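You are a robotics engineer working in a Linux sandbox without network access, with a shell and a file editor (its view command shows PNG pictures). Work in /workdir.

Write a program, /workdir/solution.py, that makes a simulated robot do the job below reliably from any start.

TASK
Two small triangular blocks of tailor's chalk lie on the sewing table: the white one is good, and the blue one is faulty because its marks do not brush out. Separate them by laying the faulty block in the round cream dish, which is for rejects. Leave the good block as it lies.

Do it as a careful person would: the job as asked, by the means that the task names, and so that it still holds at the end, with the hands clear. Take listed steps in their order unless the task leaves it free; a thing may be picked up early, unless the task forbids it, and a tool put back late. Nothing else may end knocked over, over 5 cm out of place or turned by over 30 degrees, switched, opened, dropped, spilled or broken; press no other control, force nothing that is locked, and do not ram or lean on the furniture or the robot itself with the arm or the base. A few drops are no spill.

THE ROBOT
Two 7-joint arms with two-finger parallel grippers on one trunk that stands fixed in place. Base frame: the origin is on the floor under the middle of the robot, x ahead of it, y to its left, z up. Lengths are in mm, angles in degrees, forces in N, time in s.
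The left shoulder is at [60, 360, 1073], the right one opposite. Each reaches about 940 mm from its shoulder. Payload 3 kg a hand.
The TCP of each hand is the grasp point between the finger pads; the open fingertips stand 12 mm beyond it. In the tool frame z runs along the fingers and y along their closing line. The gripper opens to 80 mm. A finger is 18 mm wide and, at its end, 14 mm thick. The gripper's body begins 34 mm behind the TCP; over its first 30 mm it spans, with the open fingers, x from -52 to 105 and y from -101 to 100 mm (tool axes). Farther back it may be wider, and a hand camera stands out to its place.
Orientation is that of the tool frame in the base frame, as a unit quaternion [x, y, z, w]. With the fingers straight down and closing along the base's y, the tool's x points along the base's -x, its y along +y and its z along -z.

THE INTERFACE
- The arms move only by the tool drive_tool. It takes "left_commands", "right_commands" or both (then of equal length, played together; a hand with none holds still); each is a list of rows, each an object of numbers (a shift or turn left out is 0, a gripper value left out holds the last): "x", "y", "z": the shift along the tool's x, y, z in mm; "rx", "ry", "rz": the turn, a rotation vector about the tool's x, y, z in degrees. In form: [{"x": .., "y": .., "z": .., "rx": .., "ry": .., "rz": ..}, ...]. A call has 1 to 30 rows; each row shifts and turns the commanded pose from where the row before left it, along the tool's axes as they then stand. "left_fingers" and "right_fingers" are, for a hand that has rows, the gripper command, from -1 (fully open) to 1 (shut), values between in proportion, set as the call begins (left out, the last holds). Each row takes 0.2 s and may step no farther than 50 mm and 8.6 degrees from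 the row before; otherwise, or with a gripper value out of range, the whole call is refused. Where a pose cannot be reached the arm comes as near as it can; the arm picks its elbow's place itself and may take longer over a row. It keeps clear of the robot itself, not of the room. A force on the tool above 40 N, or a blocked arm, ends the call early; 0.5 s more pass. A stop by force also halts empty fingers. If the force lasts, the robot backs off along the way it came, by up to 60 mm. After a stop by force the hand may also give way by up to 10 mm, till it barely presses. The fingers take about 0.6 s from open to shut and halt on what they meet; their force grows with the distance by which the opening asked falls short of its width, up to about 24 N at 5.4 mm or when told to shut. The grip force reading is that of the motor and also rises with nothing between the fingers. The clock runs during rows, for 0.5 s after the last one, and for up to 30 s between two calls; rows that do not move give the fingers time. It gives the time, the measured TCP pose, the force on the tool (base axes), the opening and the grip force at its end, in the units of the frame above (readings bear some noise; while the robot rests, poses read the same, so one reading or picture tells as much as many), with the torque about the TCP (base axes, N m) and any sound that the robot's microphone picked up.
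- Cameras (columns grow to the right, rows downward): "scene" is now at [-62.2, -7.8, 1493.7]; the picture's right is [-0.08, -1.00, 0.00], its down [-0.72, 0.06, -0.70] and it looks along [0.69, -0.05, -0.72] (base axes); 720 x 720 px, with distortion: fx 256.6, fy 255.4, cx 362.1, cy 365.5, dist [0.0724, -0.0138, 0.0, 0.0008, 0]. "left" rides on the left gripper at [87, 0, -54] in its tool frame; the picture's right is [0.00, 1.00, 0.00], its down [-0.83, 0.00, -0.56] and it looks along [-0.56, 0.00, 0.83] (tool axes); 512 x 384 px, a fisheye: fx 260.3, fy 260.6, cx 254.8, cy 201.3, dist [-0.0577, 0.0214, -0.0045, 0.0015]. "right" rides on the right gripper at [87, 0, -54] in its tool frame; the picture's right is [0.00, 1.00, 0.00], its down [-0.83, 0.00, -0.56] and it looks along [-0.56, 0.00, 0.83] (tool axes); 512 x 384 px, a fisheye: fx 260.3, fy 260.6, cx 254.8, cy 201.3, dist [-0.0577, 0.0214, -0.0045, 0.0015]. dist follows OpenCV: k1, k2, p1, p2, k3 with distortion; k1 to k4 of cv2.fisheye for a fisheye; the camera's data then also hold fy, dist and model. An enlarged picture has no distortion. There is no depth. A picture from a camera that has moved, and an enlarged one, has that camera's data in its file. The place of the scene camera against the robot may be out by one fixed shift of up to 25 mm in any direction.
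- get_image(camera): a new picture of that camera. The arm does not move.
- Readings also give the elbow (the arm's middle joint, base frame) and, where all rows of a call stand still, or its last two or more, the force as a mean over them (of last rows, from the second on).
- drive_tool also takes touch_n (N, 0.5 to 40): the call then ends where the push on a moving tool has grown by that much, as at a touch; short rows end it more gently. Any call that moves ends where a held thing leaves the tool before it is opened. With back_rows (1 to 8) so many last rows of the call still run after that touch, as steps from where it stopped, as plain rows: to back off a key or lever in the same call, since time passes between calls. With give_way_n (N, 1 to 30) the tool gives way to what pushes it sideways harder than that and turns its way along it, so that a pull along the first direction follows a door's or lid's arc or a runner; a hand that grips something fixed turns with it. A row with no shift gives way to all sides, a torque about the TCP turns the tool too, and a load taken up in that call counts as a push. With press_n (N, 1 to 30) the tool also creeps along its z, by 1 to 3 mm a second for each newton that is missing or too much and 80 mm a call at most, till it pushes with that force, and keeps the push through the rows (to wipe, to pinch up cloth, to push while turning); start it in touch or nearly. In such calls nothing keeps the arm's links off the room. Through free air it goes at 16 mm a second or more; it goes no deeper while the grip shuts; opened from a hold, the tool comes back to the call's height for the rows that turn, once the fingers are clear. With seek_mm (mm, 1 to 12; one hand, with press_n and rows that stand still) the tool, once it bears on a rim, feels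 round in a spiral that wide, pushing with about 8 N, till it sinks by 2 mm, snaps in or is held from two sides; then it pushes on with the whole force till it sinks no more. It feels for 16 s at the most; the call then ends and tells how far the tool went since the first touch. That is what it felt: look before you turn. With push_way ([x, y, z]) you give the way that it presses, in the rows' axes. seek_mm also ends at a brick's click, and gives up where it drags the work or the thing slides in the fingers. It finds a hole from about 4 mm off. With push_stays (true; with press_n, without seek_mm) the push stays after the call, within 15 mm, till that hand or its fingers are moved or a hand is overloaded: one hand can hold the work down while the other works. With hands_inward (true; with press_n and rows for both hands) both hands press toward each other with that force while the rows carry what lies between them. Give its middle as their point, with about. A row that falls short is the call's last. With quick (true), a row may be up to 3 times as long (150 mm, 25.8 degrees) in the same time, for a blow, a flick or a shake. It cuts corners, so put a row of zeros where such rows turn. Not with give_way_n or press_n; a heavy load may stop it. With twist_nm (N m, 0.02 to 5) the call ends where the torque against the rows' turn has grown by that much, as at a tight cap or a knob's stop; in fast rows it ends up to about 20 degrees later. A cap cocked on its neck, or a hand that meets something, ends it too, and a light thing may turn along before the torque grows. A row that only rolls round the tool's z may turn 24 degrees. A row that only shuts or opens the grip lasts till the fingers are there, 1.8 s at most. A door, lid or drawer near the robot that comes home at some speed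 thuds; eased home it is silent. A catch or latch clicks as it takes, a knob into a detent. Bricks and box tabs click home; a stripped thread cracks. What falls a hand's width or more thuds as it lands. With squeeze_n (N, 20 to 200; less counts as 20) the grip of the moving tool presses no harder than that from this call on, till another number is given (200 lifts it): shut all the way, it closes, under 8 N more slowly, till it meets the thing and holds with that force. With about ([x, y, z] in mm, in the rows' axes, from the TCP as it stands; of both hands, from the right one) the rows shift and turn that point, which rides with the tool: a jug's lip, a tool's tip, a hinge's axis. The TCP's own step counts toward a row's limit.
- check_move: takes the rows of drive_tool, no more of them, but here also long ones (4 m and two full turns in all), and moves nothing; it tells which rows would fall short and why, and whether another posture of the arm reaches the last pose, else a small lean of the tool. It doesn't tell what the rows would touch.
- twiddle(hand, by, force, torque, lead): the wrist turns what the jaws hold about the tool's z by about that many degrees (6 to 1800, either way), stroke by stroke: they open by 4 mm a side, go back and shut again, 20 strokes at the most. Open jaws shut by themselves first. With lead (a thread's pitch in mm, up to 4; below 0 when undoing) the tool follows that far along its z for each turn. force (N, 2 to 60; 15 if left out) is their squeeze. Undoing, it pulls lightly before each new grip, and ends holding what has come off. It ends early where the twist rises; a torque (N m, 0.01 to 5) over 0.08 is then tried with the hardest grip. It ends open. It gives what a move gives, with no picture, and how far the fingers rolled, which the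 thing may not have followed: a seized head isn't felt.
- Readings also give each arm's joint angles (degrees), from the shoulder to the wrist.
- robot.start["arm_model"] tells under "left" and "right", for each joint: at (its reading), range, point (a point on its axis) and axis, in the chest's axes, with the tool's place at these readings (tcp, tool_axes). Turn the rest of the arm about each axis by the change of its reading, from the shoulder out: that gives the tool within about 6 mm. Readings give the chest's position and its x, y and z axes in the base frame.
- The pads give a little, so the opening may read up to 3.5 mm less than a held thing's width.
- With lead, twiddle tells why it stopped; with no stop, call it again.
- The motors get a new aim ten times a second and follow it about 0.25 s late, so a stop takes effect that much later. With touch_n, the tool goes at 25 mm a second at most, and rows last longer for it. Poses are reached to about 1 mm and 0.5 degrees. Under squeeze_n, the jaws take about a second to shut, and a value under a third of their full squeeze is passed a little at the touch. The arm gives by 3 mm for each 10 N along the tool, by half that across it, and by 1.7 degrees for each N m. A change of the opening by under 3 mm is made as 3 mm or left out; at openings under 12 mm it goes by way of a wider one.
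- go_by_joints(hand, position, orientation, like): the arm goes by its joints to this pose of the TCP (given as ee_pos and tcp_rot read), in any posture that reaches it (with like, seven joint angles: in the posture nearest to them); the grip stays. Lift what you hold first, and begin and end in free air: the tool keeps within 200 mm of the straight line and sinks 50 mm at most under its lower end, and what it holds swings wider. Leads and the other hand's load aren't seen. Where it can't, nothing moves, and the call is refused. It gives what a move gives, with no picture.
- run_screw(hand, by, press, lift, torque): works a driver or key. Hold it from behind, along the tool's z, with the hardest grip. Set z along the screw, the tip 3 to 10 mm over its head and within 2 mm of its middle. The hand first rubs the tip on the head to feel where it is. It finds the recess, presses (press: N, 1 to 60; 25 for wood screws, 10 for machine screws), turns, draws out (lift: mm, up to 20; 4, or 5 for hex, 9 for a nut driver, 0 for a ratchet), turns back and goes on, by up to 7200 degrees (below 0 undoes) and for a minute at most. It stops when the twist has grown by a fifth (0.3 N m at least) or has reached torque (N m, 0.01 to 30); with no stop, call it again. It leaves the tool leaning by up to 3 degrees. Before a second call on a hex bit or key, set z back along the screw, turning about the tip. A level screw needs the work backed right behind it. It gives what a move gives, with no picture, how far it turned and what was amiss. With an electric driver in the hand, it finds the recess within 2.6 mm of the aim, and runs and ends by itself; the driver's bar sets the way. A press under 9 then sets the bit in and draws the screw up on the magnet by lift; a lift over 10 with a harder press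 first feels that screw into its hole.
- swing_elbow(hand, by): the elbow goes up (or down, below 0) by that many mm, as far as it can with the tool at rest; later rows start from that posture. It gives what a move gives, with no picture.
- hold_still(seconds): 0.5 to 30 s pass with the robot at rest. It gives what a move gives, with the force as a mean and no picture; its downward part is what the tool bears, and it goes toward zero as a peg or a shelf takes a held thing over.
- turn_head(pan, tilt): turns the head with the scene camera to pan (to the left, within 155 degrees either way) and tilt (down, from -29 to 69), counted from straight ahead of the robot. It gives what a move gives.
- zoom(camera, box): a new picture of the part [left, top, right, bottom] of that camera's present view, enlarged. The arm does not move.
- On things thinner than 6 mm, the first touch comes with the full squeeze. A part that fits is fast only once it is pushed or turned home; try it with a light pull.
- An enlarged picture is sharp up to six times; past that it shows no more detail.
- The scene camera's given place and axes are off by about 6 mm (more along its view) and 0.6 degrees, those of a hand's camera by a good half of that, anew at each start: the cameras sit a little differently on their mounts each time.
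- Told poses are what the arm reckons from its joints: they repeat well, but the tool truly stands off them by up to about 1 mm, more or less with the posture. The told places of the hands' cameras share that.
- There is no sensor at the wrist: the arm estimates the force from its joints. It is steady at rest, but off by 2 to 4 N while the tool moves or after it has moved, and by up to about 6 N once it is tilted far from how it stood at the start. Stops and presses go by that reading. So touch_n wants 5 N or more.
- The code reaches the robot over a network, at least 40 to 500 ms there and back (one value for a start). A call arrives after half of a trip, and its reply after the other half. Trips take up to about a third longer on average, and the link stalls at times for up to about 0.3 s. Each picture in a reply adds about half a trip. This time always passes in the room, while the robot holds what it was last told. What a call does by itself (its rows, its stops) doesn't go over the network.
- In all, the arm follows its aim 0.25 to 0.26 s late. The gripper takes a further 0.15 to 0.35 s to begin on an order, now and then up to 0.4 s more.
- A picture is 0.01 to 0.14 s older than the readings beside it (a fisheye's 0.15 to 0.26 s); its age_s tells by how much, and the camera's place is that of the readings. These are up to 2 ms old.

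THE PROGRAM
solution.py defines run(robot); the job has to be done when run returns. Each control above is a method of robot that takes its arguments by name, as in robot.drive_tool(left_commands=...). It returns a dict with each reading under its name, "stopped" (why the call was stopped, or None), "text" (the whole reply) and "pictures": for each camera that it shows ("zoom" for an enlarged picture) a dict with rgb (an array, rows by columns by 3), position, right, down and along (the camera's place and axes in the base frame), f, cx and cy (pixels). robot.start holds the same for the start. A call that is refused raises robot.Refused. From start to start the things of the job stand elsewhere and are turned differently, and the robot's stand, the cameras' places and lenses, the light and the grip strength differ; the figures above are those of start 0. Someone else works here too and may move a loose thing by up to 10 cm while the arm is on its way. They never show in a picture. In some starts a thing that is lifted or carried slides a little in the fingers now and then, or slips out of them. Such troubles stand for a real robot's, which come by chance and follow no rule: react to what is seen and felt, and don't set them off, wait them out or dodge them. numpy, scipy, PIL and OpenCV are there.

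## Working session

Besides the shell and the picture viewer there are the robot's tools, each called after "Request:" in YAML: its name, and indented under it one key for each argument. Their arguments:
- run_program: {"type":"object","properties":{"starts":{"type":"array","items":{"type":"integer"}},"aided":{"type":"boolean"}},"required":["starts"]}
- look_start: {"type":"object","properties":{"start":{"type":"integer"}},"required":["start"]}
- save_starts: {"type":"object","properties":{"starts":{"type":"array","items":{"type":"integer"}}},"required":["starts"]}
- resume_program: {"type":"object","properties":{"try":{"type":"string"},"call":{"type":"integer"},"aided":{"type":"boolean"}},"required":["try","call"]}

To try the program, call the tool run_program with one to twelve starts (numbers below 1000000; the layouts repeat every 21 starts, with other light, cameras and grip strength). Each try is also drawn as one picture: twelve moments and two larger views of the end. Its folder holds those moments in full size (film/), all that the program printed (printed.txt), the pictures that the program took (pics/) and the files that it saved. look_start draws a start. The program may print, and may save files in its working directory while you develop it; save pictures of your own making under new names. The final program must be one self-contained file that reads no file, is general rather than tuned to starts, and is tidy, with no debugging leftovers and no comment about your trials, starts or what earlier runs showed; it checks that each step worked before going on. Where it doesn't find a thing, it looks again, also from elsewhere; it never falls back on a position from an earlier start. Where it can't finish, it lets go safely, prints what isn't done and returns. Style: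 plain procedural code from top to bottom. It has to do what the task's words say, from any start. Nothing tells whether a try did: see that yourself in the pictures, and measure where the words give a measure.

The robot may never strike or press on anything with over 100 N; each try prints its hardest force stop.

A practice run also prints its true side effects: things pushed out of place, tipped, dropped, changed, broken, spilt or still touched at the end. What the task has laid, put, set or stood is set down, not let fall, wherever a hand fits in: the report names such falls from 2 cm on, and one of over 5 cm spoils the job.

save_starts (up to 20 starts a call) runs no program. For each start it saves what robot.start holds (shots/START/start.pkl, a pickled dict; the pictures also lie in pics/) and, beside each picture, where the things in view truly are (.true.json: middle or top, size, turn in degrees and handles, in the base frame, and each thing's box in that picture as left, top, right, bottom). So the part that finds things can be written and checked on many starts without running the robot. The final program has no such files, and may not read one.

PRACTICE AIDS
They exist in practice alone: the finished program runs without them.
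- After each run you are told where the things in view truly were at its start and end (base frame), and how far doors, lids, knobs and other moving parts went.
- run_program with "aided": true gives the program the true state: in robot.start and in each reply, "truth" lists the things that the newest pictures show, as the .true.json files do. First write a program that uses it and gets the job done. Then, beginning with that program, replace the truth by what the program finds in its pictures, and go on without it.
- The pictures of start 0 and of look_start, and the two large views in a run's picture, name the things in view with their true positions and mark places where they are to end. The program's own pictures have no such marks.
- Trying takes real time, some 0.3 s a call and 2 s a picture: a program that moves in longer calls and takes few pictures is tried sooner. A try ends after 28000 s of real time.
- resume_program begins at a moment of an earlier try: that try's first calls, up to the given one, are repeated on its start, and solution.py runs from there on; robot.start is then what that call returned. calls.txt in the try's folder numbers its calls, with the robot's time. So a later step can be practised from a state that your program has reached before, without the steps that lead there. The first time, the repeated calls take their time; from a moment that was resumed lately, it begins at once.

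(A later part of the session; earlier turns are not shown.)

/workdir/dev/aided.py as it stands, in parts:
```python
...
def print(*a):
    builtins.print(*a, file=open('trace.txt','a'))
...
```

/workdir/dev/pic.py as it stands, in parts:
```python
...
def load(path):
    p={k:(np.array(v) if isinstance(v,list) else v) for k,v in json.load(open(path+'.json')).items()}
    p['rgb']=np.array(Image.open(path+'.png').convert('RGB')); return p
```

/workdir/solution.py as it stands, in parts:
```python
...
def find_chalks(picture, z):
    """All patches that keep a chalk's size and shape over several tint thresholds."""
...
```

```bash
cd /workdir && cmp solution.py main.py && wc -l solution.py && ls runs | tail -15 && cat solution.py
```

```text
595 solution.py
016_start248
016_start249
017_start243
018_start420
018_start423
018_start424
018_start425
018_start427
018_start428
018_start429
018_start430
018_start440
018_start442
018_start443
018_start452
"""Lay the faulty blue tailor's chalk in the reject dish and leave the white one as it lies.

Lengths are in mm and angles in degrees. A hand's pose is the place and height of its
fingertips, its yaw about the vertical, and its lean about the fingers' closing line,
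which keeps both tips level. `job` holds the robot, its latest readings and what was seen.
"""

from contextlib import suppress

import cv2
import numpy as np
from numpy.linalg import norm
from scipy.ndimage import map_coordinates
from scipy.spatial.transform import Rotation

# The things.
CHALK_WIDTH = 39.0         # from a flat side to the opposite corner
CHALK_RADIUS = 23.5        # from the middle to a corner
CHALK_HEIGHT = 7.0
CHALK_AREA = 1100.0
DISH_RADIUS = 59.0
DISH_RIM = 29.0            # height of the rim's outer edge
DISH_HEIGHT = 34.0
DISH_FLOOR = 7.0
DISH_LEDGE = 12.0          # height of the step round the floor; fingers opened below it would wedge

# The robot.
SIDE = {"left": 1, "right": -1}
FINGERS_DOWN = Rotation.from_quat([0, 1, 0, 0])
ARM_LENGTH = 719.0         # from shoulder to wrist, stretched
WRIST_BACK, WRIST_ASIDE = 207.0, 88.0
ROW_SHIFT, ROW_TURN = 48.0, 8.4
WIDE_OPEN, GRASP_OPENING, RELEASE_OPENING = 80.0, 58.0, 45.0

# In the tool frame: an open pad's outline, the fingers, the gripper's body and the camera's line of sight.
PAD_OUTLINE = np.array([(8, 40, 10.8), (8, 50, 10.8), (8, 50, -4), (8, 40, -13)])
SHUT_FINGER_POINTS = np.array([(x, side * y, z) for x in (-9, 9) for side in (-1, 1)
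                               for y, z in ((1, 12), (15, 12), (16, -4), (27, -20))])
BODY_POINTS = np.array([(x, y, -34) for x in np.linspace(-52, 105, 13)
                        for y in np.linspace(-101, 101, 15) if x < 55 or abs(y) < 30])
SIGHT_POINTS = np.linspace((87, 0, -54), (CHALK_RADIUS, 0, 12), 12)

# Heights of the fingertips over the table.
HOVER, CARRY, LOW, GRASP = 95.0, 46.0, 15.0, 1.5

# Fingertip places of the left hand in the base frame; the right hand's are mirrored.
VIEWPOINTS = [(700, 230, 990), (620, 160, 1020), (760, 330, 1000), (670, 470, 980)]
PARKED = (500, 450, 1020)

# What counts as seen.
MIN_RIM_SHARE = 0.36
MIN_BLUENESS = 0.76
KNOWN_PLACE_BIAS = {"blue": 0.1, "white": -0.15}  # in doubt, a block is the one last seen there

# What it is worth, in degrees of lean, not to pass the block from hand to hand, and not to slide it.
RELAY_COST, SLIDE_COST = 30.0, 100.0

# The grid on which pictures are laid out as seen from above.
CELL = 1.5
GRID = np.moveaxis(np.mgrid[480:1040:CELL, -700:700:CELL], 0, -1)


# ---------------------------------------------------------------- moving

def direction(angle):
    return np.array([np.cos(np.radians(angle)), np.sin(np.radians(angle))])


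def shoulder(hand):
    return np.array([60.0, 360.0 * SIDE[hand], 1073.0])


def bearing(hand, place):
    x, y = place[:2] - shoulder(hand)[:2]
    return np.degrees(np.arctan2(y, x))


def tool_pose(tip, yaw, lean):
    """TCP and tool rotation that put the lowest part of the pads on either side of tip."""
    turn = Rotation.from_euler("yz", [-lean, yaw], degrees=True) * FINGERS_DOWN
    sine = np.sin(np.radians(lean))
    corner_drop = (9 - 10 * abs(sine)) * abs(sine)
    return tip - turn.apply([10 * sine, 0, 12]) + [0, 0, corner_drop], turn


def read_tool(job, hand):
    return np.array(job["now"][hand + "_ee_pos"]), Rotation.from_quat(job["now"][hand + "_tcp_rot"])


def read_hand(job, hand):
    """The hand's tip, yaw and lean, with the yaw inside the range of the last joint."""
    tcp, turn = read_tool(job, hand)
    axes = turn.as_matrix()
    lowest = bearing(hand, tcp) - 45 * SIDE[hand] - 180
    yaw = lowest + (np.degrees(np.arctan2(-axes[0, 1], axes[1, 1])) - lowest) % 360
    lean = -np.degrees(np.arcsin(axes[2, 0]))
    return tcp - tool_pose(np.zeros(3), yaw, lean)[0], yaw, lean


def tool_path(start, end, step):
    """Tool poses between two hand poses. The wrist goes straight, which keeps it within reach."""
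    count = 1 + int(max(norm((end - start)[:3]) / step, norm((end - start)[3:]) / 7))
    poses = np.linspace(start, end, count + 1)
    swing = (WRIST_BACK * np.sin(np.radians(poses[:, 4])) * direction(poses[:, 3])).T
    poses[:, :2] += swing - np.linspace(swing[0], swing[-1], count + 1)
    return [tool_pose(pose[:3], *pose[3:]) for pose in poses[1:]]


def rows_between(tcp, turn, next_tcp, next_turn):
    """Rows of drive_tool from one tool pose to a nearby one."""
    change = np.hstack([turn.inv().apply(next_tcp - tcp), (turn.inv() * next_turn).as_rotvec(degrees=True)])
    count = 1 + int(max(norm(change[:3]) / ROW_SHIFT, norm(change[3:]) / ROW_TURN))
    return [dict(zip(("x", "y", "z", "rx", "ry", "rz"), (change / count).tolist()))] * count


def move(job, hand, tip, yaw, lean, step=35, **options):
    """Drive the fingertips to tip, step mm a row. False if the move was stopped or fell short."""
    path = tool_path(np.hstack(read_hand(job, hand)), np.hstack([tip, yaw, lean]), step)
    while path:
        pose, rows = read_tool(job, hand), []
        while path and len(rows) < 28:
            rows += rows_between(*pose, *path[0])
            pose = path.pop(0)
        job["now"] = job["robot"].drive_tool(**{hand + "_commands": rows + [{}]}, **options)
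        tcp, turn = read_tool(job, hand)
        if job["now"]["stopped"] or norm(tcp - pose[0]) > 8 or (turn.inv() * pose[1]).magnitude() > 0.05:
            return False
    return True


def over(job, place, height):
    return np.append(place[:2], job["table"] + height)


def rise(job, hand, height):
    """Lift the hand straight up, if it is lower than that height."""
    tip, yaw, lean = read_hand(job, hand)
    if tip[2] < job["table"] + height:
        move(job, hand, over(job, tip, height), yaw, lean, step=12)


def feel_down(job, hand, place, lowest, yaw, lean):
    """Creep down to a light touch. Gives its height over the table, or None if there is none."""
    move(job, hand, over(job, place, lowest), yaw, lean, step=1.2, touch_n=6)
    return read_hand(job, hand)[0][2] - job["table"] if job["now"]["stopped"] else None


def set_fingers(job, hand, opening):
    job["now"] = job["robot"].drive_tool(
        **{hand + "_commands": [{}], hand + "_fingers": 1 - 2 * opening / WIDE_OPEN})


def holding(job, hand):
    return job["now"][hand + "_opening"] > CHALK_HEIGHT / 2 and job["now"][hand + "_gripper_force"] > 5


# ---------------------------------------------------------------- seeing

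def project(picture, points):
    """Columns and rows of base-frame points in a hand camera's fisheye picture."""
    x, y, z = ((points - picture["position"]) @ picture[axis] for axis in ("right", "down", "along"))
    aside = np.hypot(x, y) + 1e-9
    angle = np.arctan2(aside, z)
    scale = angle * np.polyval([*picture["dist"][::-1], 1], angle ** 2) / aside
    return picture["cx"] + picture["f"] * scale * x, picture["cy"] + picture["fy"] * scale * y


def log_colours(picture):
    """Colours on a log scale, where exposure and colour cast drop out of differences."""
    return np.log(cv2.GaussianBlur(picture["rgb"].astype(np.float32), (0, 0), 0.6) + 10)


def camera_offset(picture, tcp, turn):
    """How far the camera sits from its told place (tool axes), by the outline of the open pads."""
    points, outward = [], []
    for a, b in zip(PAD_OUTLINE, PAD_OUTLINE[1:]):
        for mirror in ([1, 1, 1], [1, -1, 1]):
            points += list(np.linspace(a, b, 7)[1:-1] * mirror)
            outward += [np.cross([1, 0, 0], b - a) / norm(b - a) * mirror] * 5
    points, outward = tcp + turn.apply(points), turn.apply(outward)
    grey = log_colours(picture).mean(axis=2)
    best = np.zeros(3)
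    for step, span in ((1.0, slice(-14, 15)), (0.2, slice(-5, 6))):
        offsets = best + step * np.mgrid[span, span, span].reshape(3, -1).T
        shifted = points - turn.apply(offsets)[:, None]
        outside, inside = (map_coordinates(grey, project(picture, shifted + gap * outward)[::-1], order=1)
                           for gap in (0.8, -0.8))
        best = offsets[np.tanh(outside - inside).sum(axis=1).argmax()]
    return best


def take_picture(job, hand):
    """A picture with the camera's place corrected. A hand's first one needs it wide open."""
    picture = job["robot"].get_image(camera=hand)["pictures"][hand]
    tcp, turn = read_tool(job, hand)
    if hand not in job["offsets"]:
        job["offsets"][hand] = camera_offset(picture, tcp, turn)
    return dict(picture, position=picture["position"] + turn.apply(job["offsets"][hand]))


def top_view(picture, z):
    columns, rows = np.float32(project(picture, np.insert(GRID, 2, z, axis=2)))
    return cv2.remap(log_colours(picture), columns, rows, cv2.INTER_LINEAR,
                     borderMode=cv2.BORDER_REPLICATE)


def tint_over_table(picture, view):
    """How much bluer each cell of a view is than the wood, the warmest colour of the picture."""
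    tints = log_colours(picture)[picture["rgb"][..., 0] > 60] @ np.float32([-1, 0, 1])
    wood = np.median(tints[tints < np.percentile(tints, 15) + 0.25])
    return view[..., 2] - view[..., 0] - wood


def fit_triangle(points):
    """Middle, direction of a corner, and the share of points outside a chalk's shape of that area."""
    middle = points.mean(axis=0)
    corner = np.degrees(np.angle(np.sum(((points - middle) @ [1, 1j]) ** 3))) / 3
    to_side = (CHALK_WIDTH - CHALK_RADIUS) * np.sqrt(len(points) * CELL ** 2 / CHALK_AREA)
    past_middle = (middle - points) @ direction(corner + np.array([0, 120, 240]))
    return middle, corner, np.mean(past_middle.max(axis=1) > to_side)


def find_chalks(picture, z):
    """All patches that keep a chalk's size and shape over several tint thresholds."""
    view = top_view(picture, z + CHALK_HEIGHT / 2)
    tint = tint_over_table(picture, view)
    patches = []
    for threshold in np.arange(0.12, 1.0, 0.05):
        mask = cv2.morphologyEx(np.uint8(tint > threshold), cv2.MORPH_OPEN, np.ones((3, 3)))
        _, labels, stats, _ = cv2.connectedComponentsWithStats(mask)
        size = stats[:, cv2.CC_STAT_AREA] * CELL ** 2 / CHALK_AREA
        for label in np.flatnonzero((size > 0.65) & (size < 1.65)):
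            cells = labels == label
            middle, corner, misfit = fit_triangle(GRID[cells])
            if misfit < 0.075:
                patches.append((middle, corner, cells))
    chalks = []
    while patches:
        same = [patch for patch in patches if norm(patch[0] - patches[0][0]) < 12]
        patches = [patch for patch in patches if norm(patch[0] - same[0][0]) >= 12]
        middle, corner, cells = same[len(same) // 2]
        around = abs(norm(GRID - middle, axis=2) - CHALK_RADIUS - 8) < 5
        darkness = np.median(view[around, 0]) - np.median(view[cells, 0])
        if len(same) > 1 and np.median(tint[cells]) - np.median(tint[around]) > 0.25:
            chalks.append({"place": middle, "corner": corner,
                           "blueness": np.median(tint[cells]) + np.clip(darkness / 2, -0.05, 0.1)})
    return chalks


def find_rim(picture, z):
    """The best pale disc of the dish's size at height z: the share of its rim in sight, and its middle."""
    view = top_view(picture, z)
    tint = tint_over_table(picture, view)
    slopes = np.array(np.gradient(cv2.GaussianBlur(tint + view[..., 2] / 2, (0, 0), 1.0)))
    slopes /= np.hypot(*slopes) + 0.015
    reach = int(DISH_RADIUS / CELL) + 3
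    spokes = CELL * np.mgrid[-reach:reach + 1, -reach:reach + 1]
    ring = np.exp(-((np.hypot(*spokes) - DISH_RADIUS) / CELL) ** 2)
    votes = -sum(cv2.filter2D(slope, -1, kernel) for slope, kernel in zip(slopes, spokes * ring))
    outward = direction(np.arange(0, 360, 3))
    discs = []
    for _ in range(4):
        cell = np.unravel_index(votes.argmax(), votes.shape)
        inside = norm(GRID - GRID[cell], axis=2) < DISH_RADIUS
        votes[inside] = 0
        rim = np.array(cell)[:, None] + outward * DISH_RADIUS / CELL
        edge = np.array([map_coordinates(slope, rim, order=1) for slope in slopes])
        falling = -np.sum(edge * outward, axis=0)
        share = np.mean(falling * (falling > 0.98 * np.hypot(*edge)))
        discs.append((share * (np.median(tint[inside]) > 0.1), GRID[cell]))
    return max(discs, key=lambda disc: disc[0])


def note_chalks(job, pictures):
    """Note the blocks that the pictures show. True if the blue one is among them."""
    chalks = [chalk for picture in pictures for chalk in find_chalks(picture, job["table"])]
    for chalk in chalks:
        for name, bias in KNOWN_PLACE_BIAS.items():
            if name in job and norm(chalk["place"] - job[name]) < CHALK_RADIUS:
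                chalk["blueness"] += bias
    chalks.sort(key=lambda chalk: chalk["blueness"])
    blue_seen = bool(chalks) and chalks[-1]["blueness"] > MIN_BLUENESS
    if blue_seen:
        job["blue"], job["corner"] = chalks[-1]["place"], chalks[-1]["corner"]
        chalks = [chalk for chalk in chalks if norm(chalk["place"] - job["blue"]) > CHALK_RADIUS]
    if chalks:
        job["white"] = chalks[0]["place"]
    return blue_seen


def note_dish(job, pictures):
    """Note the dish. True if the pictures show it."""
    share, middle = max((find_rim(picture, job["table"] + DISH_RIM + slack)
                         for picture in pictures for slack in (0, -2.5, 2.5)), key=lambda disc: disc[0])
    if share > MIN_RIM_SHARE:
        job["dish"] = middle
    return share > MIN_RIM_SHARE


def note_table(job, pictures):
    """Note the table's height, from how large the dish looks. True if the pictures show the dish."""
    fits = [(find_rim(picture, z + DISH_RIM)[0], z, picture)
            for picture in pictures for z in range(640, 880, 20)]
    share, rough, picture = max(fits, key=lambda fit: fit[0])
    if share > MIN_RIM_SHARE:
        heights = rough + np.arange(-28, 29, 4)
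        shares = np.array([find_rim(picture, z + DISH_RIM)[0] for z in heights])
        job["table"] = np.average(heights, weights=np.maximum(shares - 0.85 * shares.max(), 0))
    return share > MIN_RIM_SHARE


def send_to(job, hand, tip):
    """Send an empty hand, wide open, to a place high over its own side. False if it was stopped."""
    return move(job, hand, np.multiply(tip, [1, SIDE[hand], 1]), 0, 0, **{hand + "_fingers": -1})


def survey(job):
    """Look down with both hands, from one viewpoint after another. True if block and dish were seen."""
    blue_seen = dish_seen = False
    for viewpoint in VIEWPOINTS:
        for hand in sorted(SIDE, key=lambda name: SIDE[name] * job["now"][name + "_ee_pos"][1]):
            send_to(job, hand, viewpoint)
        pictures = [take_picture(job, hand) for hand in SIDE]
        if "table" in job or note_table(job, pictures):
            dish_seen |= note_dish(job, pictures)
            blue_seen |= note_chalks(job, pictures)
        if blue_seen and dish_seen and "white" in job:
            break
    return blue_seen and dish_seen


def in_dish(job, place):
    return norm(place[:2] - job["dish"]) < DISH_RADIUS - CHALK_WIDTH / 2


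# ---------------------------------------------------------------- planning

def other(hand):
    return "left" if hand == "right" else "right"


def gap_to(job, thing, radius, height, points):
    """Least distance from the points to an upright cylinder round a thing that was seen."""
    if thing not in job:
        return np.inf
    beside = norm(points[:, :2] - job[thing], axis=1) - radius
    return np.maximum(beside, points[:, 2] - job["table"] - height).min()


def pose_cost(job, hand, tip, opening, yaw, lean):
    """How awkward a pose is, for being stretched, close to things or blind. Infinite if it won't do."""
    tcp, turn = tool_pose(tip, yaw, lean)
    x, y, z = turn.inv().apply(tcp - shoulder(hand))
    spare_reach = ARM_LENGTH - np.hypot(np.hypot(x, y) - WRIST_ASIDE, z - WRIST_BACK)
    twist = (yaw - bearing(hand, tip)) * SIDE[hand]
    if spare_reach < 4 or not -200 < twist < 105:
        return np.inf
    body = tcp + turn.apply(BODY_POINTS)
    fingers = tcp + turn.apply(SHUT_FINGER_POINTS + np.sign(SHUT_FINGER_POINTS) * [0, opening / 2, 0])
    gaps = [body[:, 2].min() - job["table"] - 5, gap_to(job, "dish", DISH_RADIUS, DISH_HEIGHT, body)]
    sight_gap = np.inf
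    if not in_dish(job, tip):
        sight_gap = gap_to(job, "dish", DISH_RADIUS, DISH_HEIGHT, tcp + turn.apply(SIGHT_POINTS))
        gaps += [gap_to(job, "dish", DISH_RADIUS, DISH_HEIGHT, fingers),
                 gap_to(job, "white", CHALK_RADIUS, 2 * CHALK_HEIGHT, fingers)]
    if min(gaps) < 0:
        return np.inf
    return max(0, 18 - spare_reach) + 2 * max(0, 12 - min(gaps)) + 6 * max(0, 2 - sight_gap)


def best_pose(job, hand, tip, opening, yaws=None, level=0):
    """Cost, yaw and lean of the easiest pose. level is the lean at which a held block lies flat."""
    if yaws is None:
        yaws = bearing(hand, tip) + np.arange(-180, 181, 30)
    present = read_hand(job, hand)[1]
    return min((pose_cost(job, hand, tip, opening, yaw, lean) + abs(lean - level) + abs(yaw - present) / 8,
                yaw, lean) for yaw in yaws for lean in range(-39, 40, 3))


def grasp_pose(job, hand):
    """The best pose with one finger at a corner of the block and the other at the opposite side."""
    yaws = (job["corner"] + 90) % 60 + np.arange(-300, 300, 60)
    return best_pose(job, hand, over(job, job["blue"], 0), GRASP_OPENING, yaws)


def slide_stroke(job, hand):
    """Start and end for fingertips that slide the block: away from the dish if by it, or else nearer."""
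    way = job["blue"] - job["dish"]
    if norm(way) > DISH_RADIUS + CHALK_RADIUS:
        way = shoulder(hand)[:2] - job["blue"]
    return job["blue"] + np.outer([6, 26], way / norm(way))


def slide_pose(job, hand):
    cost, yaw, lean = best_pose(job, hand, over(job, slide_stroke(job, hand)[0], CHALK_HEIGHT), 0)
    return cost + SLIDE_COST, yaw, lean


def set_down_pose(job, hand, place, floor, level=0):
    return best_pose(job, hand, over(job, place, floor), RELEASE_OPENING, level=level)


def delivery_costs(job, hand):
    """Costs of taking the block to the dish with this hand, and of passing it to the other."""
    direct, relayed = (set_down_pose(job, name, job["dish"], DISH_FLOOR)[0] for name in (hand, other(hand)))
    return direct, relayed + RELAY_COST


def choose_hand(job):
    costs = {hand: min(grasp_pose(job, hand), slide_pose(job, hand))[0] + min(delivery_costs(job, hand))
             for hand in SIDE}
    hand = min(costs, key=costs.get)
    return hand if np.isfinite(costs[hand]) else None


def destination(job, hand):
    """Place and floor height for the held block: the dish, or else bare table that both hands reach."""
    direct, relayed = delivery_costs(job, hand)
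    if direct < relayed:
        return job["dish"], DISH_FLOOR
    spots = [over(job, (x, y), 0)[None] for x in (700, 740, 660) for y in (0, -40, 40, -80, 80)]
    room = [min(gap_to(job, "dish", DISH_RADIUS, 0, spot), gap_to(job, "white", CHALK_RADIUS, 0, spot), 65)
            for spot in spots]
    return spots[np.argmax(room)][0, :2], 0


def route(job, start, end):
    """Waypoints that lead past the white block instead of over it."""
    length = norm(end - start)
    if "white" in job and length > CHALK_WIDTH:
        along = (end - start) / length
        across = np.array([-along[1], along[0]])
        ahead, aside = np.array([along, across]) @ (job["white"] - start)
        if 0 < ahead < length and abs(aside) < 50:
            return [job["white"] - np.copysign(65, aside) * across, end]
    return [end]


# ---------------------------------------------------------------- the job

def grasp_place(job, yaw):
    """Halfway between the corner and the flat side on which the fingers close."""
    toward_corner = np.cos(np.radians(3 * (yaw + 90 - job["corner"])))
    return job["blue"] + (CHALK_RADIUS - CHALK_WIDTH / 2) * toward_corner * direction(yaw + 90)


def look_for_block(job, hand):
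    """Look with this hand and note what shows. True if the blue block does."""
    pictures = [take_picture(job, hand)]
    note_dish(job, pictures)
    return note_chalks(job, pictures)


def block_beneath(job, hand):
    """Whether the blue block was last seen beneath this hand."""
    return norm(job["blue"] - read_hand(job, hand)[0][:2]) < 15


def hover(job, hand):
    """Bring the hand above the blue block, turned as it needs. True once the block shows beneath it."""
    set_fingers(job, hand, GRASP_OPENING)
    beneath = False
    for _ in range(4):
        cost, yaw, lean = min(grasp_pose(job, hand), slide_pose(job, hand))
        if not np.isfinite(cost):
            return False
        if beneath and abs(yaw - read_hand(job, hand)[1]) < 20:
            return True
        if not move(job, hand, over(job, job["blue"], HOVER), yaw, lean):
            return False
        beneath = look_for_block(job, hand) and block_beneath(job, hand)
    return False


def descend(job, hand, place, yaw, lean):
    """Come down gently to a little above the table. True if the way was free."""
    return (move(job, hand, over(job, place, CARRY), yaw, lean, step=15)
            and move(job, hand, over(job, place, LOW), yaw, lean, step=4, touch_n=7))


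def slide(job, hand):
    """Draw a block that can't be pinched where it lies a short way, with shut fingertips on its top."""
    _, yaw, lean = slide_pose(job, hand)
    start, end = slide_stroke(job, hand)
    set_fingers(job, hand, 0)
    touch = feel_down(job, hand, start, -LOW, yaw, lean) if descend(job, hand, start, yaw, lean) else None
    if touch is not None:
        downward = read_tool(job, hand)[1].inv().apply([0, 0, -1]).tolist()
        move(job, hand, over(job, end, touch), yaw, lean, step=4, press_n=8, push_way=downward)


def pick_up(job, hand):
    """Pinch the blue block off the table. True if it is in the hand, at carrying height."""
    _, yaw, lean = grasp_pose(job, hand)
    place = grasp_place(job, yaw)
    if not descend(job, hand, place, yaw, lean):
        return False
    look_for_block(job, hand)
    touch = feel_down(job, hand, place, -LOW, yaw, lean) if block_beneath(job, hand) else None
    if touch is None:
        return False
    job["table"] += touch
    move(job, hand, over(job, place, GRASP), yaw, lean)
    look_for_block(job, hand)
    if block_beneath(job, hand):
        if norm(grasp_place(job, yaw) - place) > 3.5:
            move(job, hand, over(job, grasp_place(job, yaw), GRASP), yaw, lean, step=3)
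        set_fingers(job, hand, 0)
        if abs(job["now"][hand + "_opening"] - CHALK_WIDTH) < 5:
            rise(job, hand, CARRY)
            return holding(job, hand)
        set_fingers(job, hand, GRASP_OPENING)
    job["table"] -= max(touch, 0)  # without a grip, nothing shows that an early touch was the table
    return False


def carry(job, hand, place, floor, level):
    """Carry the block, just clear of the dish's rim, to above a place. True if it got there."""
    _, yaw, lean = set_down_pose(job, hand, place, floor, level)
    droop = CHALK_RADIUS * abs(np.sin(np.radians(lean - level)))
    height = max(CARRY, DISH_HEIGHT + 7 + droop)
    for waypoint in route(job, read_hand(job, hand)[0][:2], place):
        if not (holding(job, hand) and move(job, hand, over(job, waypoint, height), yaw, lean, step=20)):
            return False
    return holding(job, hand)


def set_down(job, hand, place, floor, insist):
    """Lower the block till it touches, and let go. Unless it insists, only if the touch is near the floor."""
    _, yaw, lean = read_hand(job, hand)
    on_floor = (move(job, hand, over(job, place, floor + LOW), yaw, lean, step=4, touch_n=7)
                and feel_down(job, hand, place, floor - 5, yaw, lean) is not None)
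    if holding(job, hand) and (on_floor or insist):
        height = read_hand(job, hand)[0][2] - job["table"]
        rise(job, hand, max(height + 2, DISH_LEDGE + 2.5) if in_dish(job, place) else height + 0.5)
        set_fingers(job, hand, RELEASE_OPENING)
    rise(job, hand, CARRY)


def deliver(job, hand):
    """Set the held block down at its destination, or carry it back if that can't be done."""
    origin, _, level = read_hand(job, hand)
    lowered_before = False
    for _ in range(4):
        place, floor = destination(job, hand)
        if not carry(job, hand, place, floor, level):
            break
        pictures = [take_picture(job, hand)]
        note_chalks(job, pictures)
        dish_seen = note_dish(job, pictures)
        latest, floor = destination(job, hand)
        if norm(latest - place) < 10 and carry(job, hand, latest, floor, level):
            set_down(job, hand, latest, floor, insist=lowered_before and dish_seen)
            lowered_before = True
    if holding(job, hand):
        carry(job, hand, origin[:2], 0, level)


def withdraw(job, hand):
    """Set down what the hand still holds, and lift the hand clear."""
    if holding(job, hand):
        set_down(job, hand, read_hand(job, hand)[0], 0, insist=True)
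    if "table" in job:
        rise(job, hand, HOVER)


def reject_blue_block(job):
    """Gives None once the blue block is seen in the dish, or else what went wrong."""
    for rounds_left in range(10, -1, -1):
        if not survey(job):
            return "the blue block or the dish can't be found"
        if in_dish(job, job["blue"]):
            return None
        hand = choose_hand(job)
        if hand is None:
            return "neither hand can get at the blue block or the dish"
        if rounds_left and send_to(job, other(hand), PARKED) and hover(job, hand):
            if slide_pose(job, hand)[0] < grasp_pose(job, hand)[0]:
                slide(job, hand)
            elif pick_up(job, hand):
                deliver(job, hand)
        withdraw(job, hand)
    return "the blue block could not be brought into the dish"


def run(robot):
    job = {"robot": robot, "now": robot.start, "offsets": {}}
    try:
        trouble = reject_blue_block(job)
    except robot.Refused as refusal:
        trouble = f"a move was refused before the blue block was seen in the dish ({refusal})"
        for hand in SIDE:
            with suppress(robot.Refused):
                withdraw(job, hand)
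    print(f"Not done: {trouble}." if trouble else "Done: the blue block lies in the dish.")
```

```bash
cd /workdir && for s in 420 423 427 428 429; do echo "=== $s"; ls runs/018_start$s; cat runs/018_start$s/printed.txt; cut -c1-170 runs/018_start$s/calls.txt; done | head -280
```

```text
=== 420
calls.txt
film
film.png
pics
printed.txt
solution.py
Done: the blue block lies in the dish.
1 1.9 s drive_tool
2 4.4 s drive_tool
3 4.9 s get_image
4 5.6 s get_image
5 11.7 s drive_tool
6 13.2 s drive_tool
7 15.5 s drive_tool
8 16.0 s get_image
9 18.4 s drive_tool
10 21.1 s drive_tool
11 21.6 s get_image
12 24.5 s drive_tool
13 27.1 s drive_tool
14 30.0 s drive_tool
15 30.4 s get_image
16 31.0 s get_image
17 34.8 s drive_tool
18 36.1 s drive_tool
19 38.2 s drive_tool
20 38.6 s get_image
21 41.1 s drive_tool
22 43.9 s drive_tool
23 44.3 s get_image
24 49.3 s drive_tool
25 50.6 s drive_tool
26 51.0 s get_image
27 53.5 s drive_tool
28 55.4 s drive_tool
29 59.1 s drive_tool
30 59.6 s get_image
31 61.3 s drive_tool
32 63.7 s drive_tool
33 67.5 s drive_tool
34 68.9 s drive_tool
35 70.4 s drive_tool
36 72.1 s drive_tool
37 74.3 s drive_tool
38 77.6 s drive_tool
39 80.6 s drive_tool
40 81.0 s get_image
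41 81.6 s get_image
=== 423
calls.txt
film
film.png
pics
printed.txt
solution.py
Done: the blue block lies in the dish.
1 2.4 s drive_tool
2 4.6 s drive_tool
3 4.8 s get_image
4 5.1 s get_image
5 10.6 s drive_tool
6 11.8 s drive_tool
7 14.5 s drive_tool
8 14.7 s get_image
9 16.6 s drive_tool
10 19.1 s drive_tool
11 19.2 s get_image
12 23.5 s drive_tool
13 24.5 s drive_tool
14 24.7 s get_image
15 26.6 s drive_tool
16 28.0 s drive_tool
17 30.5 s drive_tool
18 33.1 s drive_tool
19 35.8 s drive_tool
20 35.9 s get_image
21 36.1 s get_image
22 39.4 s drive_tool
23 40.6 s drive_tool
24 42.9 s drive_tool
25 43.0 s get_image
26 45.0 s drive_tool
27 47.6 s drive_tool
28 47.7 s get_image
29 52.1 s drive_tool
30 53.1 s drive_tool
31 53.2 s get_image
32 55.3 s drive_tool
33 57.1 s drive_tool
34 60.6 s drive_tool
35 60.8 s get_image
36 62.1 s drive_tool
37 64.5 s drive_tool
38 67.6 s drive_tool
39 68.6 s drive_tool
40 70.2 s drive_tool
41 71.7 s drive_tool
42 73.5 s drive_tool
43 75.4 s drive_tool
44 78.2 s drive_tool
45 78.3 s get_image
46 78.5 s get_image
=== 427
calls.txt
film
film.png
pics
printed.txt
solution.py
Done: the blue block lies in the dish.
1 1.8 s drive_tool
2 4.1 s drive_tool
3 4.2 s get_image
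4 4.4 s get_image
5 9.9 s drive_tool
6 11.1 s drive_tool
7 13.7 s drive_tool
8 13.7 s get_image
9 15.6 s drive_tool
10 17.9 s drive_tool
11 18.0 s get_image
12 20.4 s drive_tool
13 22.7 s drive_tool
14 25.4 s drive_tool
15 25.5 s get_image
16 25.6 s get_image
17 28.7 s drive_tool
18 29.7 s drive_tool
19 32.0 s drive_tool
20 32.0 s get_image
21 34.0 s drive_tool
22 36.3 s drive_tool
23 36.4 s get_image
24 40.2 s drive_tool
25 41.1 s drive_tool
26 41.2 s get_image
27 43.1 s drive_tool
28 44.6 s drive_tool
29 48.2 s drive_tool
30 48.3 s get_image
31 49.5 s drive_tool
32 51.5 s drive_tool
33 55.0 s drive_tool
34 56.0 s drive_tool
35 57.4 s drive_tool
36 58.8 s drive_tool
37 60.6 s drive_tool
38 62.5 s drive_tool
39 65.2 s drive_tool
40 65.3 s get_image
41 65.4 s get_image
=== 428
calls.txt
film
film.png
pics
printed.txt
solution.py
Done: the blue block lies in the dish.
1 2.0 s drive_tool
2 4.6 s drive_tool
3 4.7 s get_image
4 5.0 s get_image
5 10.6 s drive_tool
6 11.8 s drive_tool
7 13.7 s drive_tool
8 13.8 s get_image
9 15.8 s drive_tool
10 18.3 s drive_tool
11 18.4 s get_image
12 20.9 s drive_tool
13 22.8 s drive_tool
14 25.4 s drive_tool
15 25.5 s get_image
16 25.7 s get_image
17 28.9 s drive_tool
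18 30.2 s drive_tool
19 32.0 s drive_tool
20 32.2 s get_image
21 34.2 s drive_tool
22 36.6 s drive_tool
23 36.7 s get_image
24 42.3 s drive_tool
25 43.3 s drive_tool
26 43.4 s get_image
27 44.9 s drive_tool
28 46.9 s drive_tool
29 48.5 s drive_tool
30 51.2 s drive_tool
31 51.3 s get_image
32 52.6 s drive_tool
33 54.9 s drive_tool
34 58.7 s drive_tool
35 59.7 s drive_tool
36 61.3 s drive_tool
37 62.7 s drive_tool
38 64.6 s drive_tool
39 66.8 s drive_tool
40 69.6 s drive_tool
41 69.7 s get_image
42 69.9 s get_image
=== 429
calls.txt
film
film.png
pics
printed.txt
solution.py
Done: the blue block lies in the dish.
1 2.2 s drive_tool
2 4.2 s drive_tool
3 4.4 s get_image
4 4.8 s get_image
5 10.4 s drive_tool
6 11.8 s drive_tool
7 13.7 s drive_tool
8 13.9 s get_image
9 16.1 s drive_tool
10 18.7 s drive_tool
11 18.9 s get_image
12 23.6 s drive_tool
13 24.7 s drive_tool
14 24.9 s get_image
15 26.6 s drive_tool
16 28.3 s drive_tool
17 32.5 s drive_tool
18 32.7 s get_image
19 34.2 s drive_tool
20 36.7 s drive_tool
21 40.6 s drive_tool
22 41.8 s drive_tool
23 43.1 s drive_tool
24 44.8 s drive_tool
25 46.9 s drive_tool
26 49.4 s drive_tool
27 52.1 s drive_tool
28 52.4 s get_image
29 52.7 s get_image
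30 56.1 s drive_tool
31 57.4 s drive_tool
32 60.1 s drive_tool
33 60.3 s get_image
34 62.5 s drive_tool
35 65.0 s drive_tool
36 65.2 s get_image
37 69.7 s drive_tool
38 70.8 s drive_tool
39 71.0 s get_image
40 73.3 s drive_tool
41 75.1 s drive_tool
42 77.6 s drive_tool
43 77.8 s get_image
44 79.5 s drive_tool
45 81.7 s drive_tool
46 85.6 s drive_tool
47 86.7 s drive_tool
48 88.4 s drive_tool
49 89.9 s drive_tool
50 91.9 s drive_tool
51 94.2 s drive_tool
52 96.9 s drive_tool
53 97.1 s get_image
54 97.4 s get_image
```

```bash
cd /workdir && cat dev/pic.py | head -40; ls runs/018_start423/pics; cat > /tmp/chk.py <<'EOF'
import sys,glob
sys.path.insert(0,'/workdir'); sys.path.insert(0,'/workdir/dev')
import numpy as np
from pic import load
import solution as S
for d in sys.argv[1:]:
    print('==',d)
    for f in sorted(glob.glob(f'/workdir/runs/{d}/pics/*.png')):
        if 'scene' in f: continue
        try:
            p=load(f)
        except Exception as e:
            print(f,e); continue
        ch=S.find_chalks(p,750)
        print(f.split('/')[-1],[(np.round(c['place']).tolist(),round(float(c['blueness']),2)) for c in ch])
EOF
python3 /tmp/chk.py 018_start420 018_start423 018_start427 018_start428 018_start429
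```

```text
import sys,json; sys.path.insert(0,'.')
from main import *
from PIL import Image
def load(path):
    p={k:(np.array(v) if isinstance(v,list) else v) for k,v in json.load(open(path+'.json')).items()}
    p['rgb']=np.array(Image.open(path+'.png').convert('RGB')); return p
000_left.json
000_left.png
000_right.json
000_right.png
000_scene.json
000_scene.png
003_left.json
003_left.png
004_right.json
004_right.png
010_right.json
010_right.png
014_right.json
014_right.png
018_right.json
018_right.png
026_left.json
026_left.png
027_right.json
027_right.png
032_right.json
032_right.png
035_right.json
035_right.png
039_right.json
039_right.png
044_right.json
044_right.png
057_left.json
057_left.png
058_right.json
058_right.png
== 018_start420
/workdir/runs/018_start420/pics/000_left.png [Errno 2] No such file or directory: '/workdir/runs/018_start420/pics/000_left.png.json'
/workdir/runs/018_start420/pics/000_right.png [Errno 2] No such file or directory: '/workdir/runs/018_start420/pics/000_right.png.json'
/workdir/runs/018_start420/pics/003_left.png [Errno 2] No such file or directory: '/workdir/runs/018_start420/pics/003_left.png.json'
/workdir/runs/018_start420/pics/004_right.png [Errno 2] No such file or directory: '/workdir/runs/018_start420/pics/004_right.png.json'
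/workdir/runs/018_start420/pics/010_left.png [Errno 2] No such file or directory: '/workdir/runs/018_start420/pics/010_left.png.json'
/workdir/runs/018_start420/pics/014_left.png [Errno 2] No such file or directory: '/workdir/runs/018_start420/pics/014_left.png.json'
/workdir/runs/018_start420/pics/020_left.png [Errno 2] No such file or directory: '/workdir/runs/018_start420/pics/020_left.png.json'
/workdir/runs/018_start420/pics/021_right.png [Errno 2] No such file or directory: '/workdir/runs/018_start420/pics/021_right.png.json'
/workdir/runs/018_start420/pics/026_left.png [Errno 2] No such file or directory: '/workdir/runs/018_start420/pics/026_left.png.json'
/workdir/runs/018_start420/pics/030_left.png [Errno 2] No such file or directory: '/workdir/runs/018_start420/pics/030_left.png.json'
/workdir/runs/018_start420/pics/034_left.png [Errno 2] No such file or directory: '/workdir/runs/018_start420/pics/034_left.png.json'
/workdir/runs/018_start420/pics/039_left.png [Errno 2] No such file or directory: '/workdir/runs/018_start420/pics/039_left.png.json'
/workdir/runs/018_start420/pics/053_left.png [Errno 2] No such file or directory: '/workdir/runs/018_start420/pics/053_left.png.json'
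/workdir/runs/018_start420/pics/054_right.png [Errno 2] No such file or directory: '/workdir/runs/018_start420/pics/054_right.png.json'
== 018_start423
/workdir/runs/018_start423/pics/000_left.png [Errno 2] No such file or directory: '/workdir/runs/018_start423/pics/000_left.png.json'
/workdir/runs/018_start423/pics/000_right.png [Errno 2] No such file or directory: '/workdir/runs/018_start423/pics/000_right.png.json'
/workdir/runs/018_start423/pics/003_left.png [Errno 2] No such file or directory: '/workdir/runs/018_start423/pics/003_left.png.json'
/workdir/runs/018_start423/pics/004_right.png [Errno 2] No such file or directory: '/workdir/runs/018_start423/pics/004_right.png.json'
/workdir/runs/018_start423/pics/010_right.png [Errno 2] No such file or directory: '/workdir/runs/018_start423/pics/010_right.png.json'
/workdir/runs/018_start423/pics/014_right.png [Errno 2] No such file or directory: '/workdir/runs/018_start423/pics/014_right.png.json'
/workdir/runs/018_start423/pics/018_right.png [Errno 2] No such file or directory: '/workdir/runs/018_start423/pics/018_right.png.json'
/workdir/runs/018_start423/pics/026_left.png [Errno 2] No such file or directory: '/workdir/runs/018_start423/pics/026_left.png.json'
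/workdir/runs/018_start423/pics/027_right.png [Errno 2] No such file or directory: '/workdir/runs/018_start423/pics/027_right.png.json'
/workdir/runs/018_start423/pics/032_right.png [Errno 2] No such file or directory: '/workdir/runs/018_start423/pics/032_right.png.json'
/workdir/runs/018_start423/pics/035_right.png [Errno 2] No such file or directory: '/workdir/runs/018_start423/pics/035_right.png.json'
/workdir/runs/018_start423/pics/039_right.png [Errno 2] No such file or directory: '/workdir/runs/018_start423/pics/039_right.png.json'
/workdir/runs/018_start423/pics/044_right.png [Errno 2] No such file or directory: '/workdir/runs/018_start423/pics/044_right.png.json'
/workdir/runs/018_start423/pics/057_left.png [Errno 2] No such file or directory: '/workdir/runs/018_start423/pics/057_left.png.json'
/workdir/runs/018_start423/pics/058_right.png [Errno 2] No such file or directory: '/workdir/runs/018_start423/pics/058_right.png.json'
== 018_start427
/workdir/runs/018_start427/pics/000_left.png [Errno 2] No such file or directory: '/workdir/runs/018_start427/pics/000_left.png.json'
/workdir/runs/018_start427/pics/000_right.png [Errno 2] No such file or directory: '/workdir/runs/018_start427/pics/000_right.png.json'
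/workdir/runs/018_start427/pics/003_left.png [Errno 2] No such file or directory: '/workdir/runs/018_start427/pics/003_left.png.json'
/workdir/runs/018_start427/pics/004_right.png [Errno 2] No such file or directory: '/workdir/runs/018_start427/pics/004_right.png.json'
/workdir/runs/018_start427/pics/009_right.png [Errno 2] No such file or directory: '/workdir/runs/018_start427/pics/009_right.png.json'
/workdir/runs/018_start427/pics/013_right.png [Errno 2] No such file or directory: '/workdir/runs/018_start427/pics/013_right.png.json'
/workdir/runs/018_start427/pics/018_left.png [Errno 2] No such file or directory: '/workdir/runs/018_start427/pics/018_left.png.json'
/workdir/runs/018_start427/pics/019_right.png [Errno 2] No such file or directory: '/workdir/runs/018_start427/pics/019_right.png.json'
/workdir/runs/018_start427/pics/024_right.png [Errno 2] No such file or directory: '/workdir/runs/018_start427/pics/024_right.png.json'
/workdir/runs/018_start427/pics/028_right.png [Errno 2] No such file or directory: '/workdir/runs/018_start427/pics/028_right.png.json'
/workdir/runs/018_start427/pics/032_right.png [Errno 2] No such file or directory: '/workdir/runs/018_start427/pics/032_right.png.json'
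/workdir/runs/018_start427/pics/037_right.png [Errno 2] No such file or directory: '/workdir/runs/018_start427/pics/037_right.png.json'
/workdir/runs/018_start427/pics/049_left.png [Errno 2] No such file or directory: '/workdir/runs/018_start427/pics/049_left.png.json'
/workdir/runs/018_start427/pics/050_right.png [Errno 2] No such file or directory: '/workdir/runs/018_start427/pics/050_right.png.json'
== 018_start428
/workdir/runs/018_start428/pics/000_left.png [Errno 2] No such file or directory: '/workdir/runs/018_start428/pics/000_left.png.json'
/workdir/runs/018_start428/pics/000_right.png [Errno 2] No such file or directory: '/workdir/runs/018_start428/pics/000_right.png.json'
/workdir/runs/018_start428/pics/003_left.png [Errno 2] No such file or directory: '/workdir/runs/018_start428/pics/003_left.png.json'
/workdir/runs/018_start428/pics/004_right.png [Errno 2] No such file or directory: '/workdir/runs/018_start428/pics/004_right.png.json'
/workdir/runs/018_start428/pics/010_left.png [Errno 2] No such file or directory: '/workdir/runs/018_start428/pics/010_left.png.json'
/workdir/runs/018_start428/pics/014_left.png [Errno 2] No such file or directory: '/workdir/runs/018_start428/pics/014_left.png.json'
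/workdir/runs/018_start428/pics/019_left.png [Errno 2] No such file or directory: '/workdir/runs/018_start428/pics/019_left.png.json'
/workdir/runs/018_start428/pics/020_right.png [Errno 2] No such file or directory: '/workdir/runs/018_start428/pics/020_right.png.json'
/workdir/runs/018_start428/pics/025_left.png [Errno 2] No such file or directory: '/workdir/runs/018_start428/pics/025_left.png.json'
/workdir/runs/018_start428/pics/029_left.png [Errno 2] No such file or directory: '/workdir/runs/018_start428/pics/029_left.png.json'
/workdir/runs/018_start428/pics/033_left.png [Errno 2] No such file or directory: '/workdir/runs/018_start428/pics/033_left.png.json'
/workdir/runs/018_start428/pics/039_left.png [Errno 2] No such file or directory: '/workdir/runs/018_start428/pics/039_left.png.json'
/workdir/runs/018_start428/pics/052_left.png [Errno 2] No such file or directory: '/workdir/runs/018_start428/pics/052_left.png.json'
/workdir/runs/018_start428/pics/053_right.png [Errno 2] No such file or directory: '/workdir/runs/018_start428/pics/053_right.png.json'
== 018_start429
/workdir/runs/018_start429/pics/000_left.png [Errno 2] No such file or directory: '/workdir/runs/018_start429/pics/000_left.png.json'
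/workdir/runs/018_start429/pics/000_right.png [Errno 2] No such file or directory: '/workdir/runs/018_start429/pics/000_right.png.json'
/workdir/runs/018_start429/pics/003_left.png [Errno 2] No such file or directory: '/workdir/runs/018_start429/pics/003_left.png.json'
/workdir/runs/018_start429/pics/004_right.png [Errno 2] No such file or directory: '/workdir/runs/018_start429/pics/004_right.png.json'
/workdir/runs/018_start429/pics/009_left.png [Errno 2] No such file or directory: '/workdir/runs/018_start429/pics/009_left.png.json'
/workdir/runs/018_start429/pics/013_left.png [Errno 2] No such file or directory: '/workdir/runs/018_start429/pics/013_left.png.json'
/workdir/runs/018_start429/pics/017_left.png [Errno 2] No such file or directory: '/workdir/runs/018_start429/pics/017_left.png.json'
/workdir/runs/018_start429/pics/022_left.png [Errno 2] No such file or directory: '/workdir/runs/018_start429/pics/022_left.png.json'
/workdir/runs/018_start429/pics/035_left.png [Errno 2] No such file or directory: '/workdir/runs/018_start429/pics/035_left.png.json'
/workdir/runs/018_start429/pics/036_right.png [Errno 2] No such file or directory: '/workdir/runs/018_start429/pics/036_right.png.json'
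/workdir/runs/018_start429/pics/041_right.png [Errno 2] No such file or directory: '/workdir/runs/018_start429/pics/041_right.png.json'
/workdir/runs/018_start429/pics/045_right.png [Errno 2] No such file or directory: '/workdir/runs/018_start429/pics/045_right.png.json'
/workdir/runs/018_start429/pics/049_right.png [Errno 2] No such file or directory: '/workdir/runs/018_start429/pics/049_right.png.json'
/workdir/runs/018_start429/pics/054_right.png [Errno 2] No such file or directory: '/workdir/runs/018_start429/pics/054_right.png.json'
/workdir/runs/018_start429/pics/067_left.png [Errno 2] No such file or directory: '/workdir/runs/018_start429/pics/067_left.png.json'
/workdir/runs/018_start429/pics/069_right.png [Errno 2] No such file or directory: '/workdir/runs/018_start429/pics/069_right.png.json'
```

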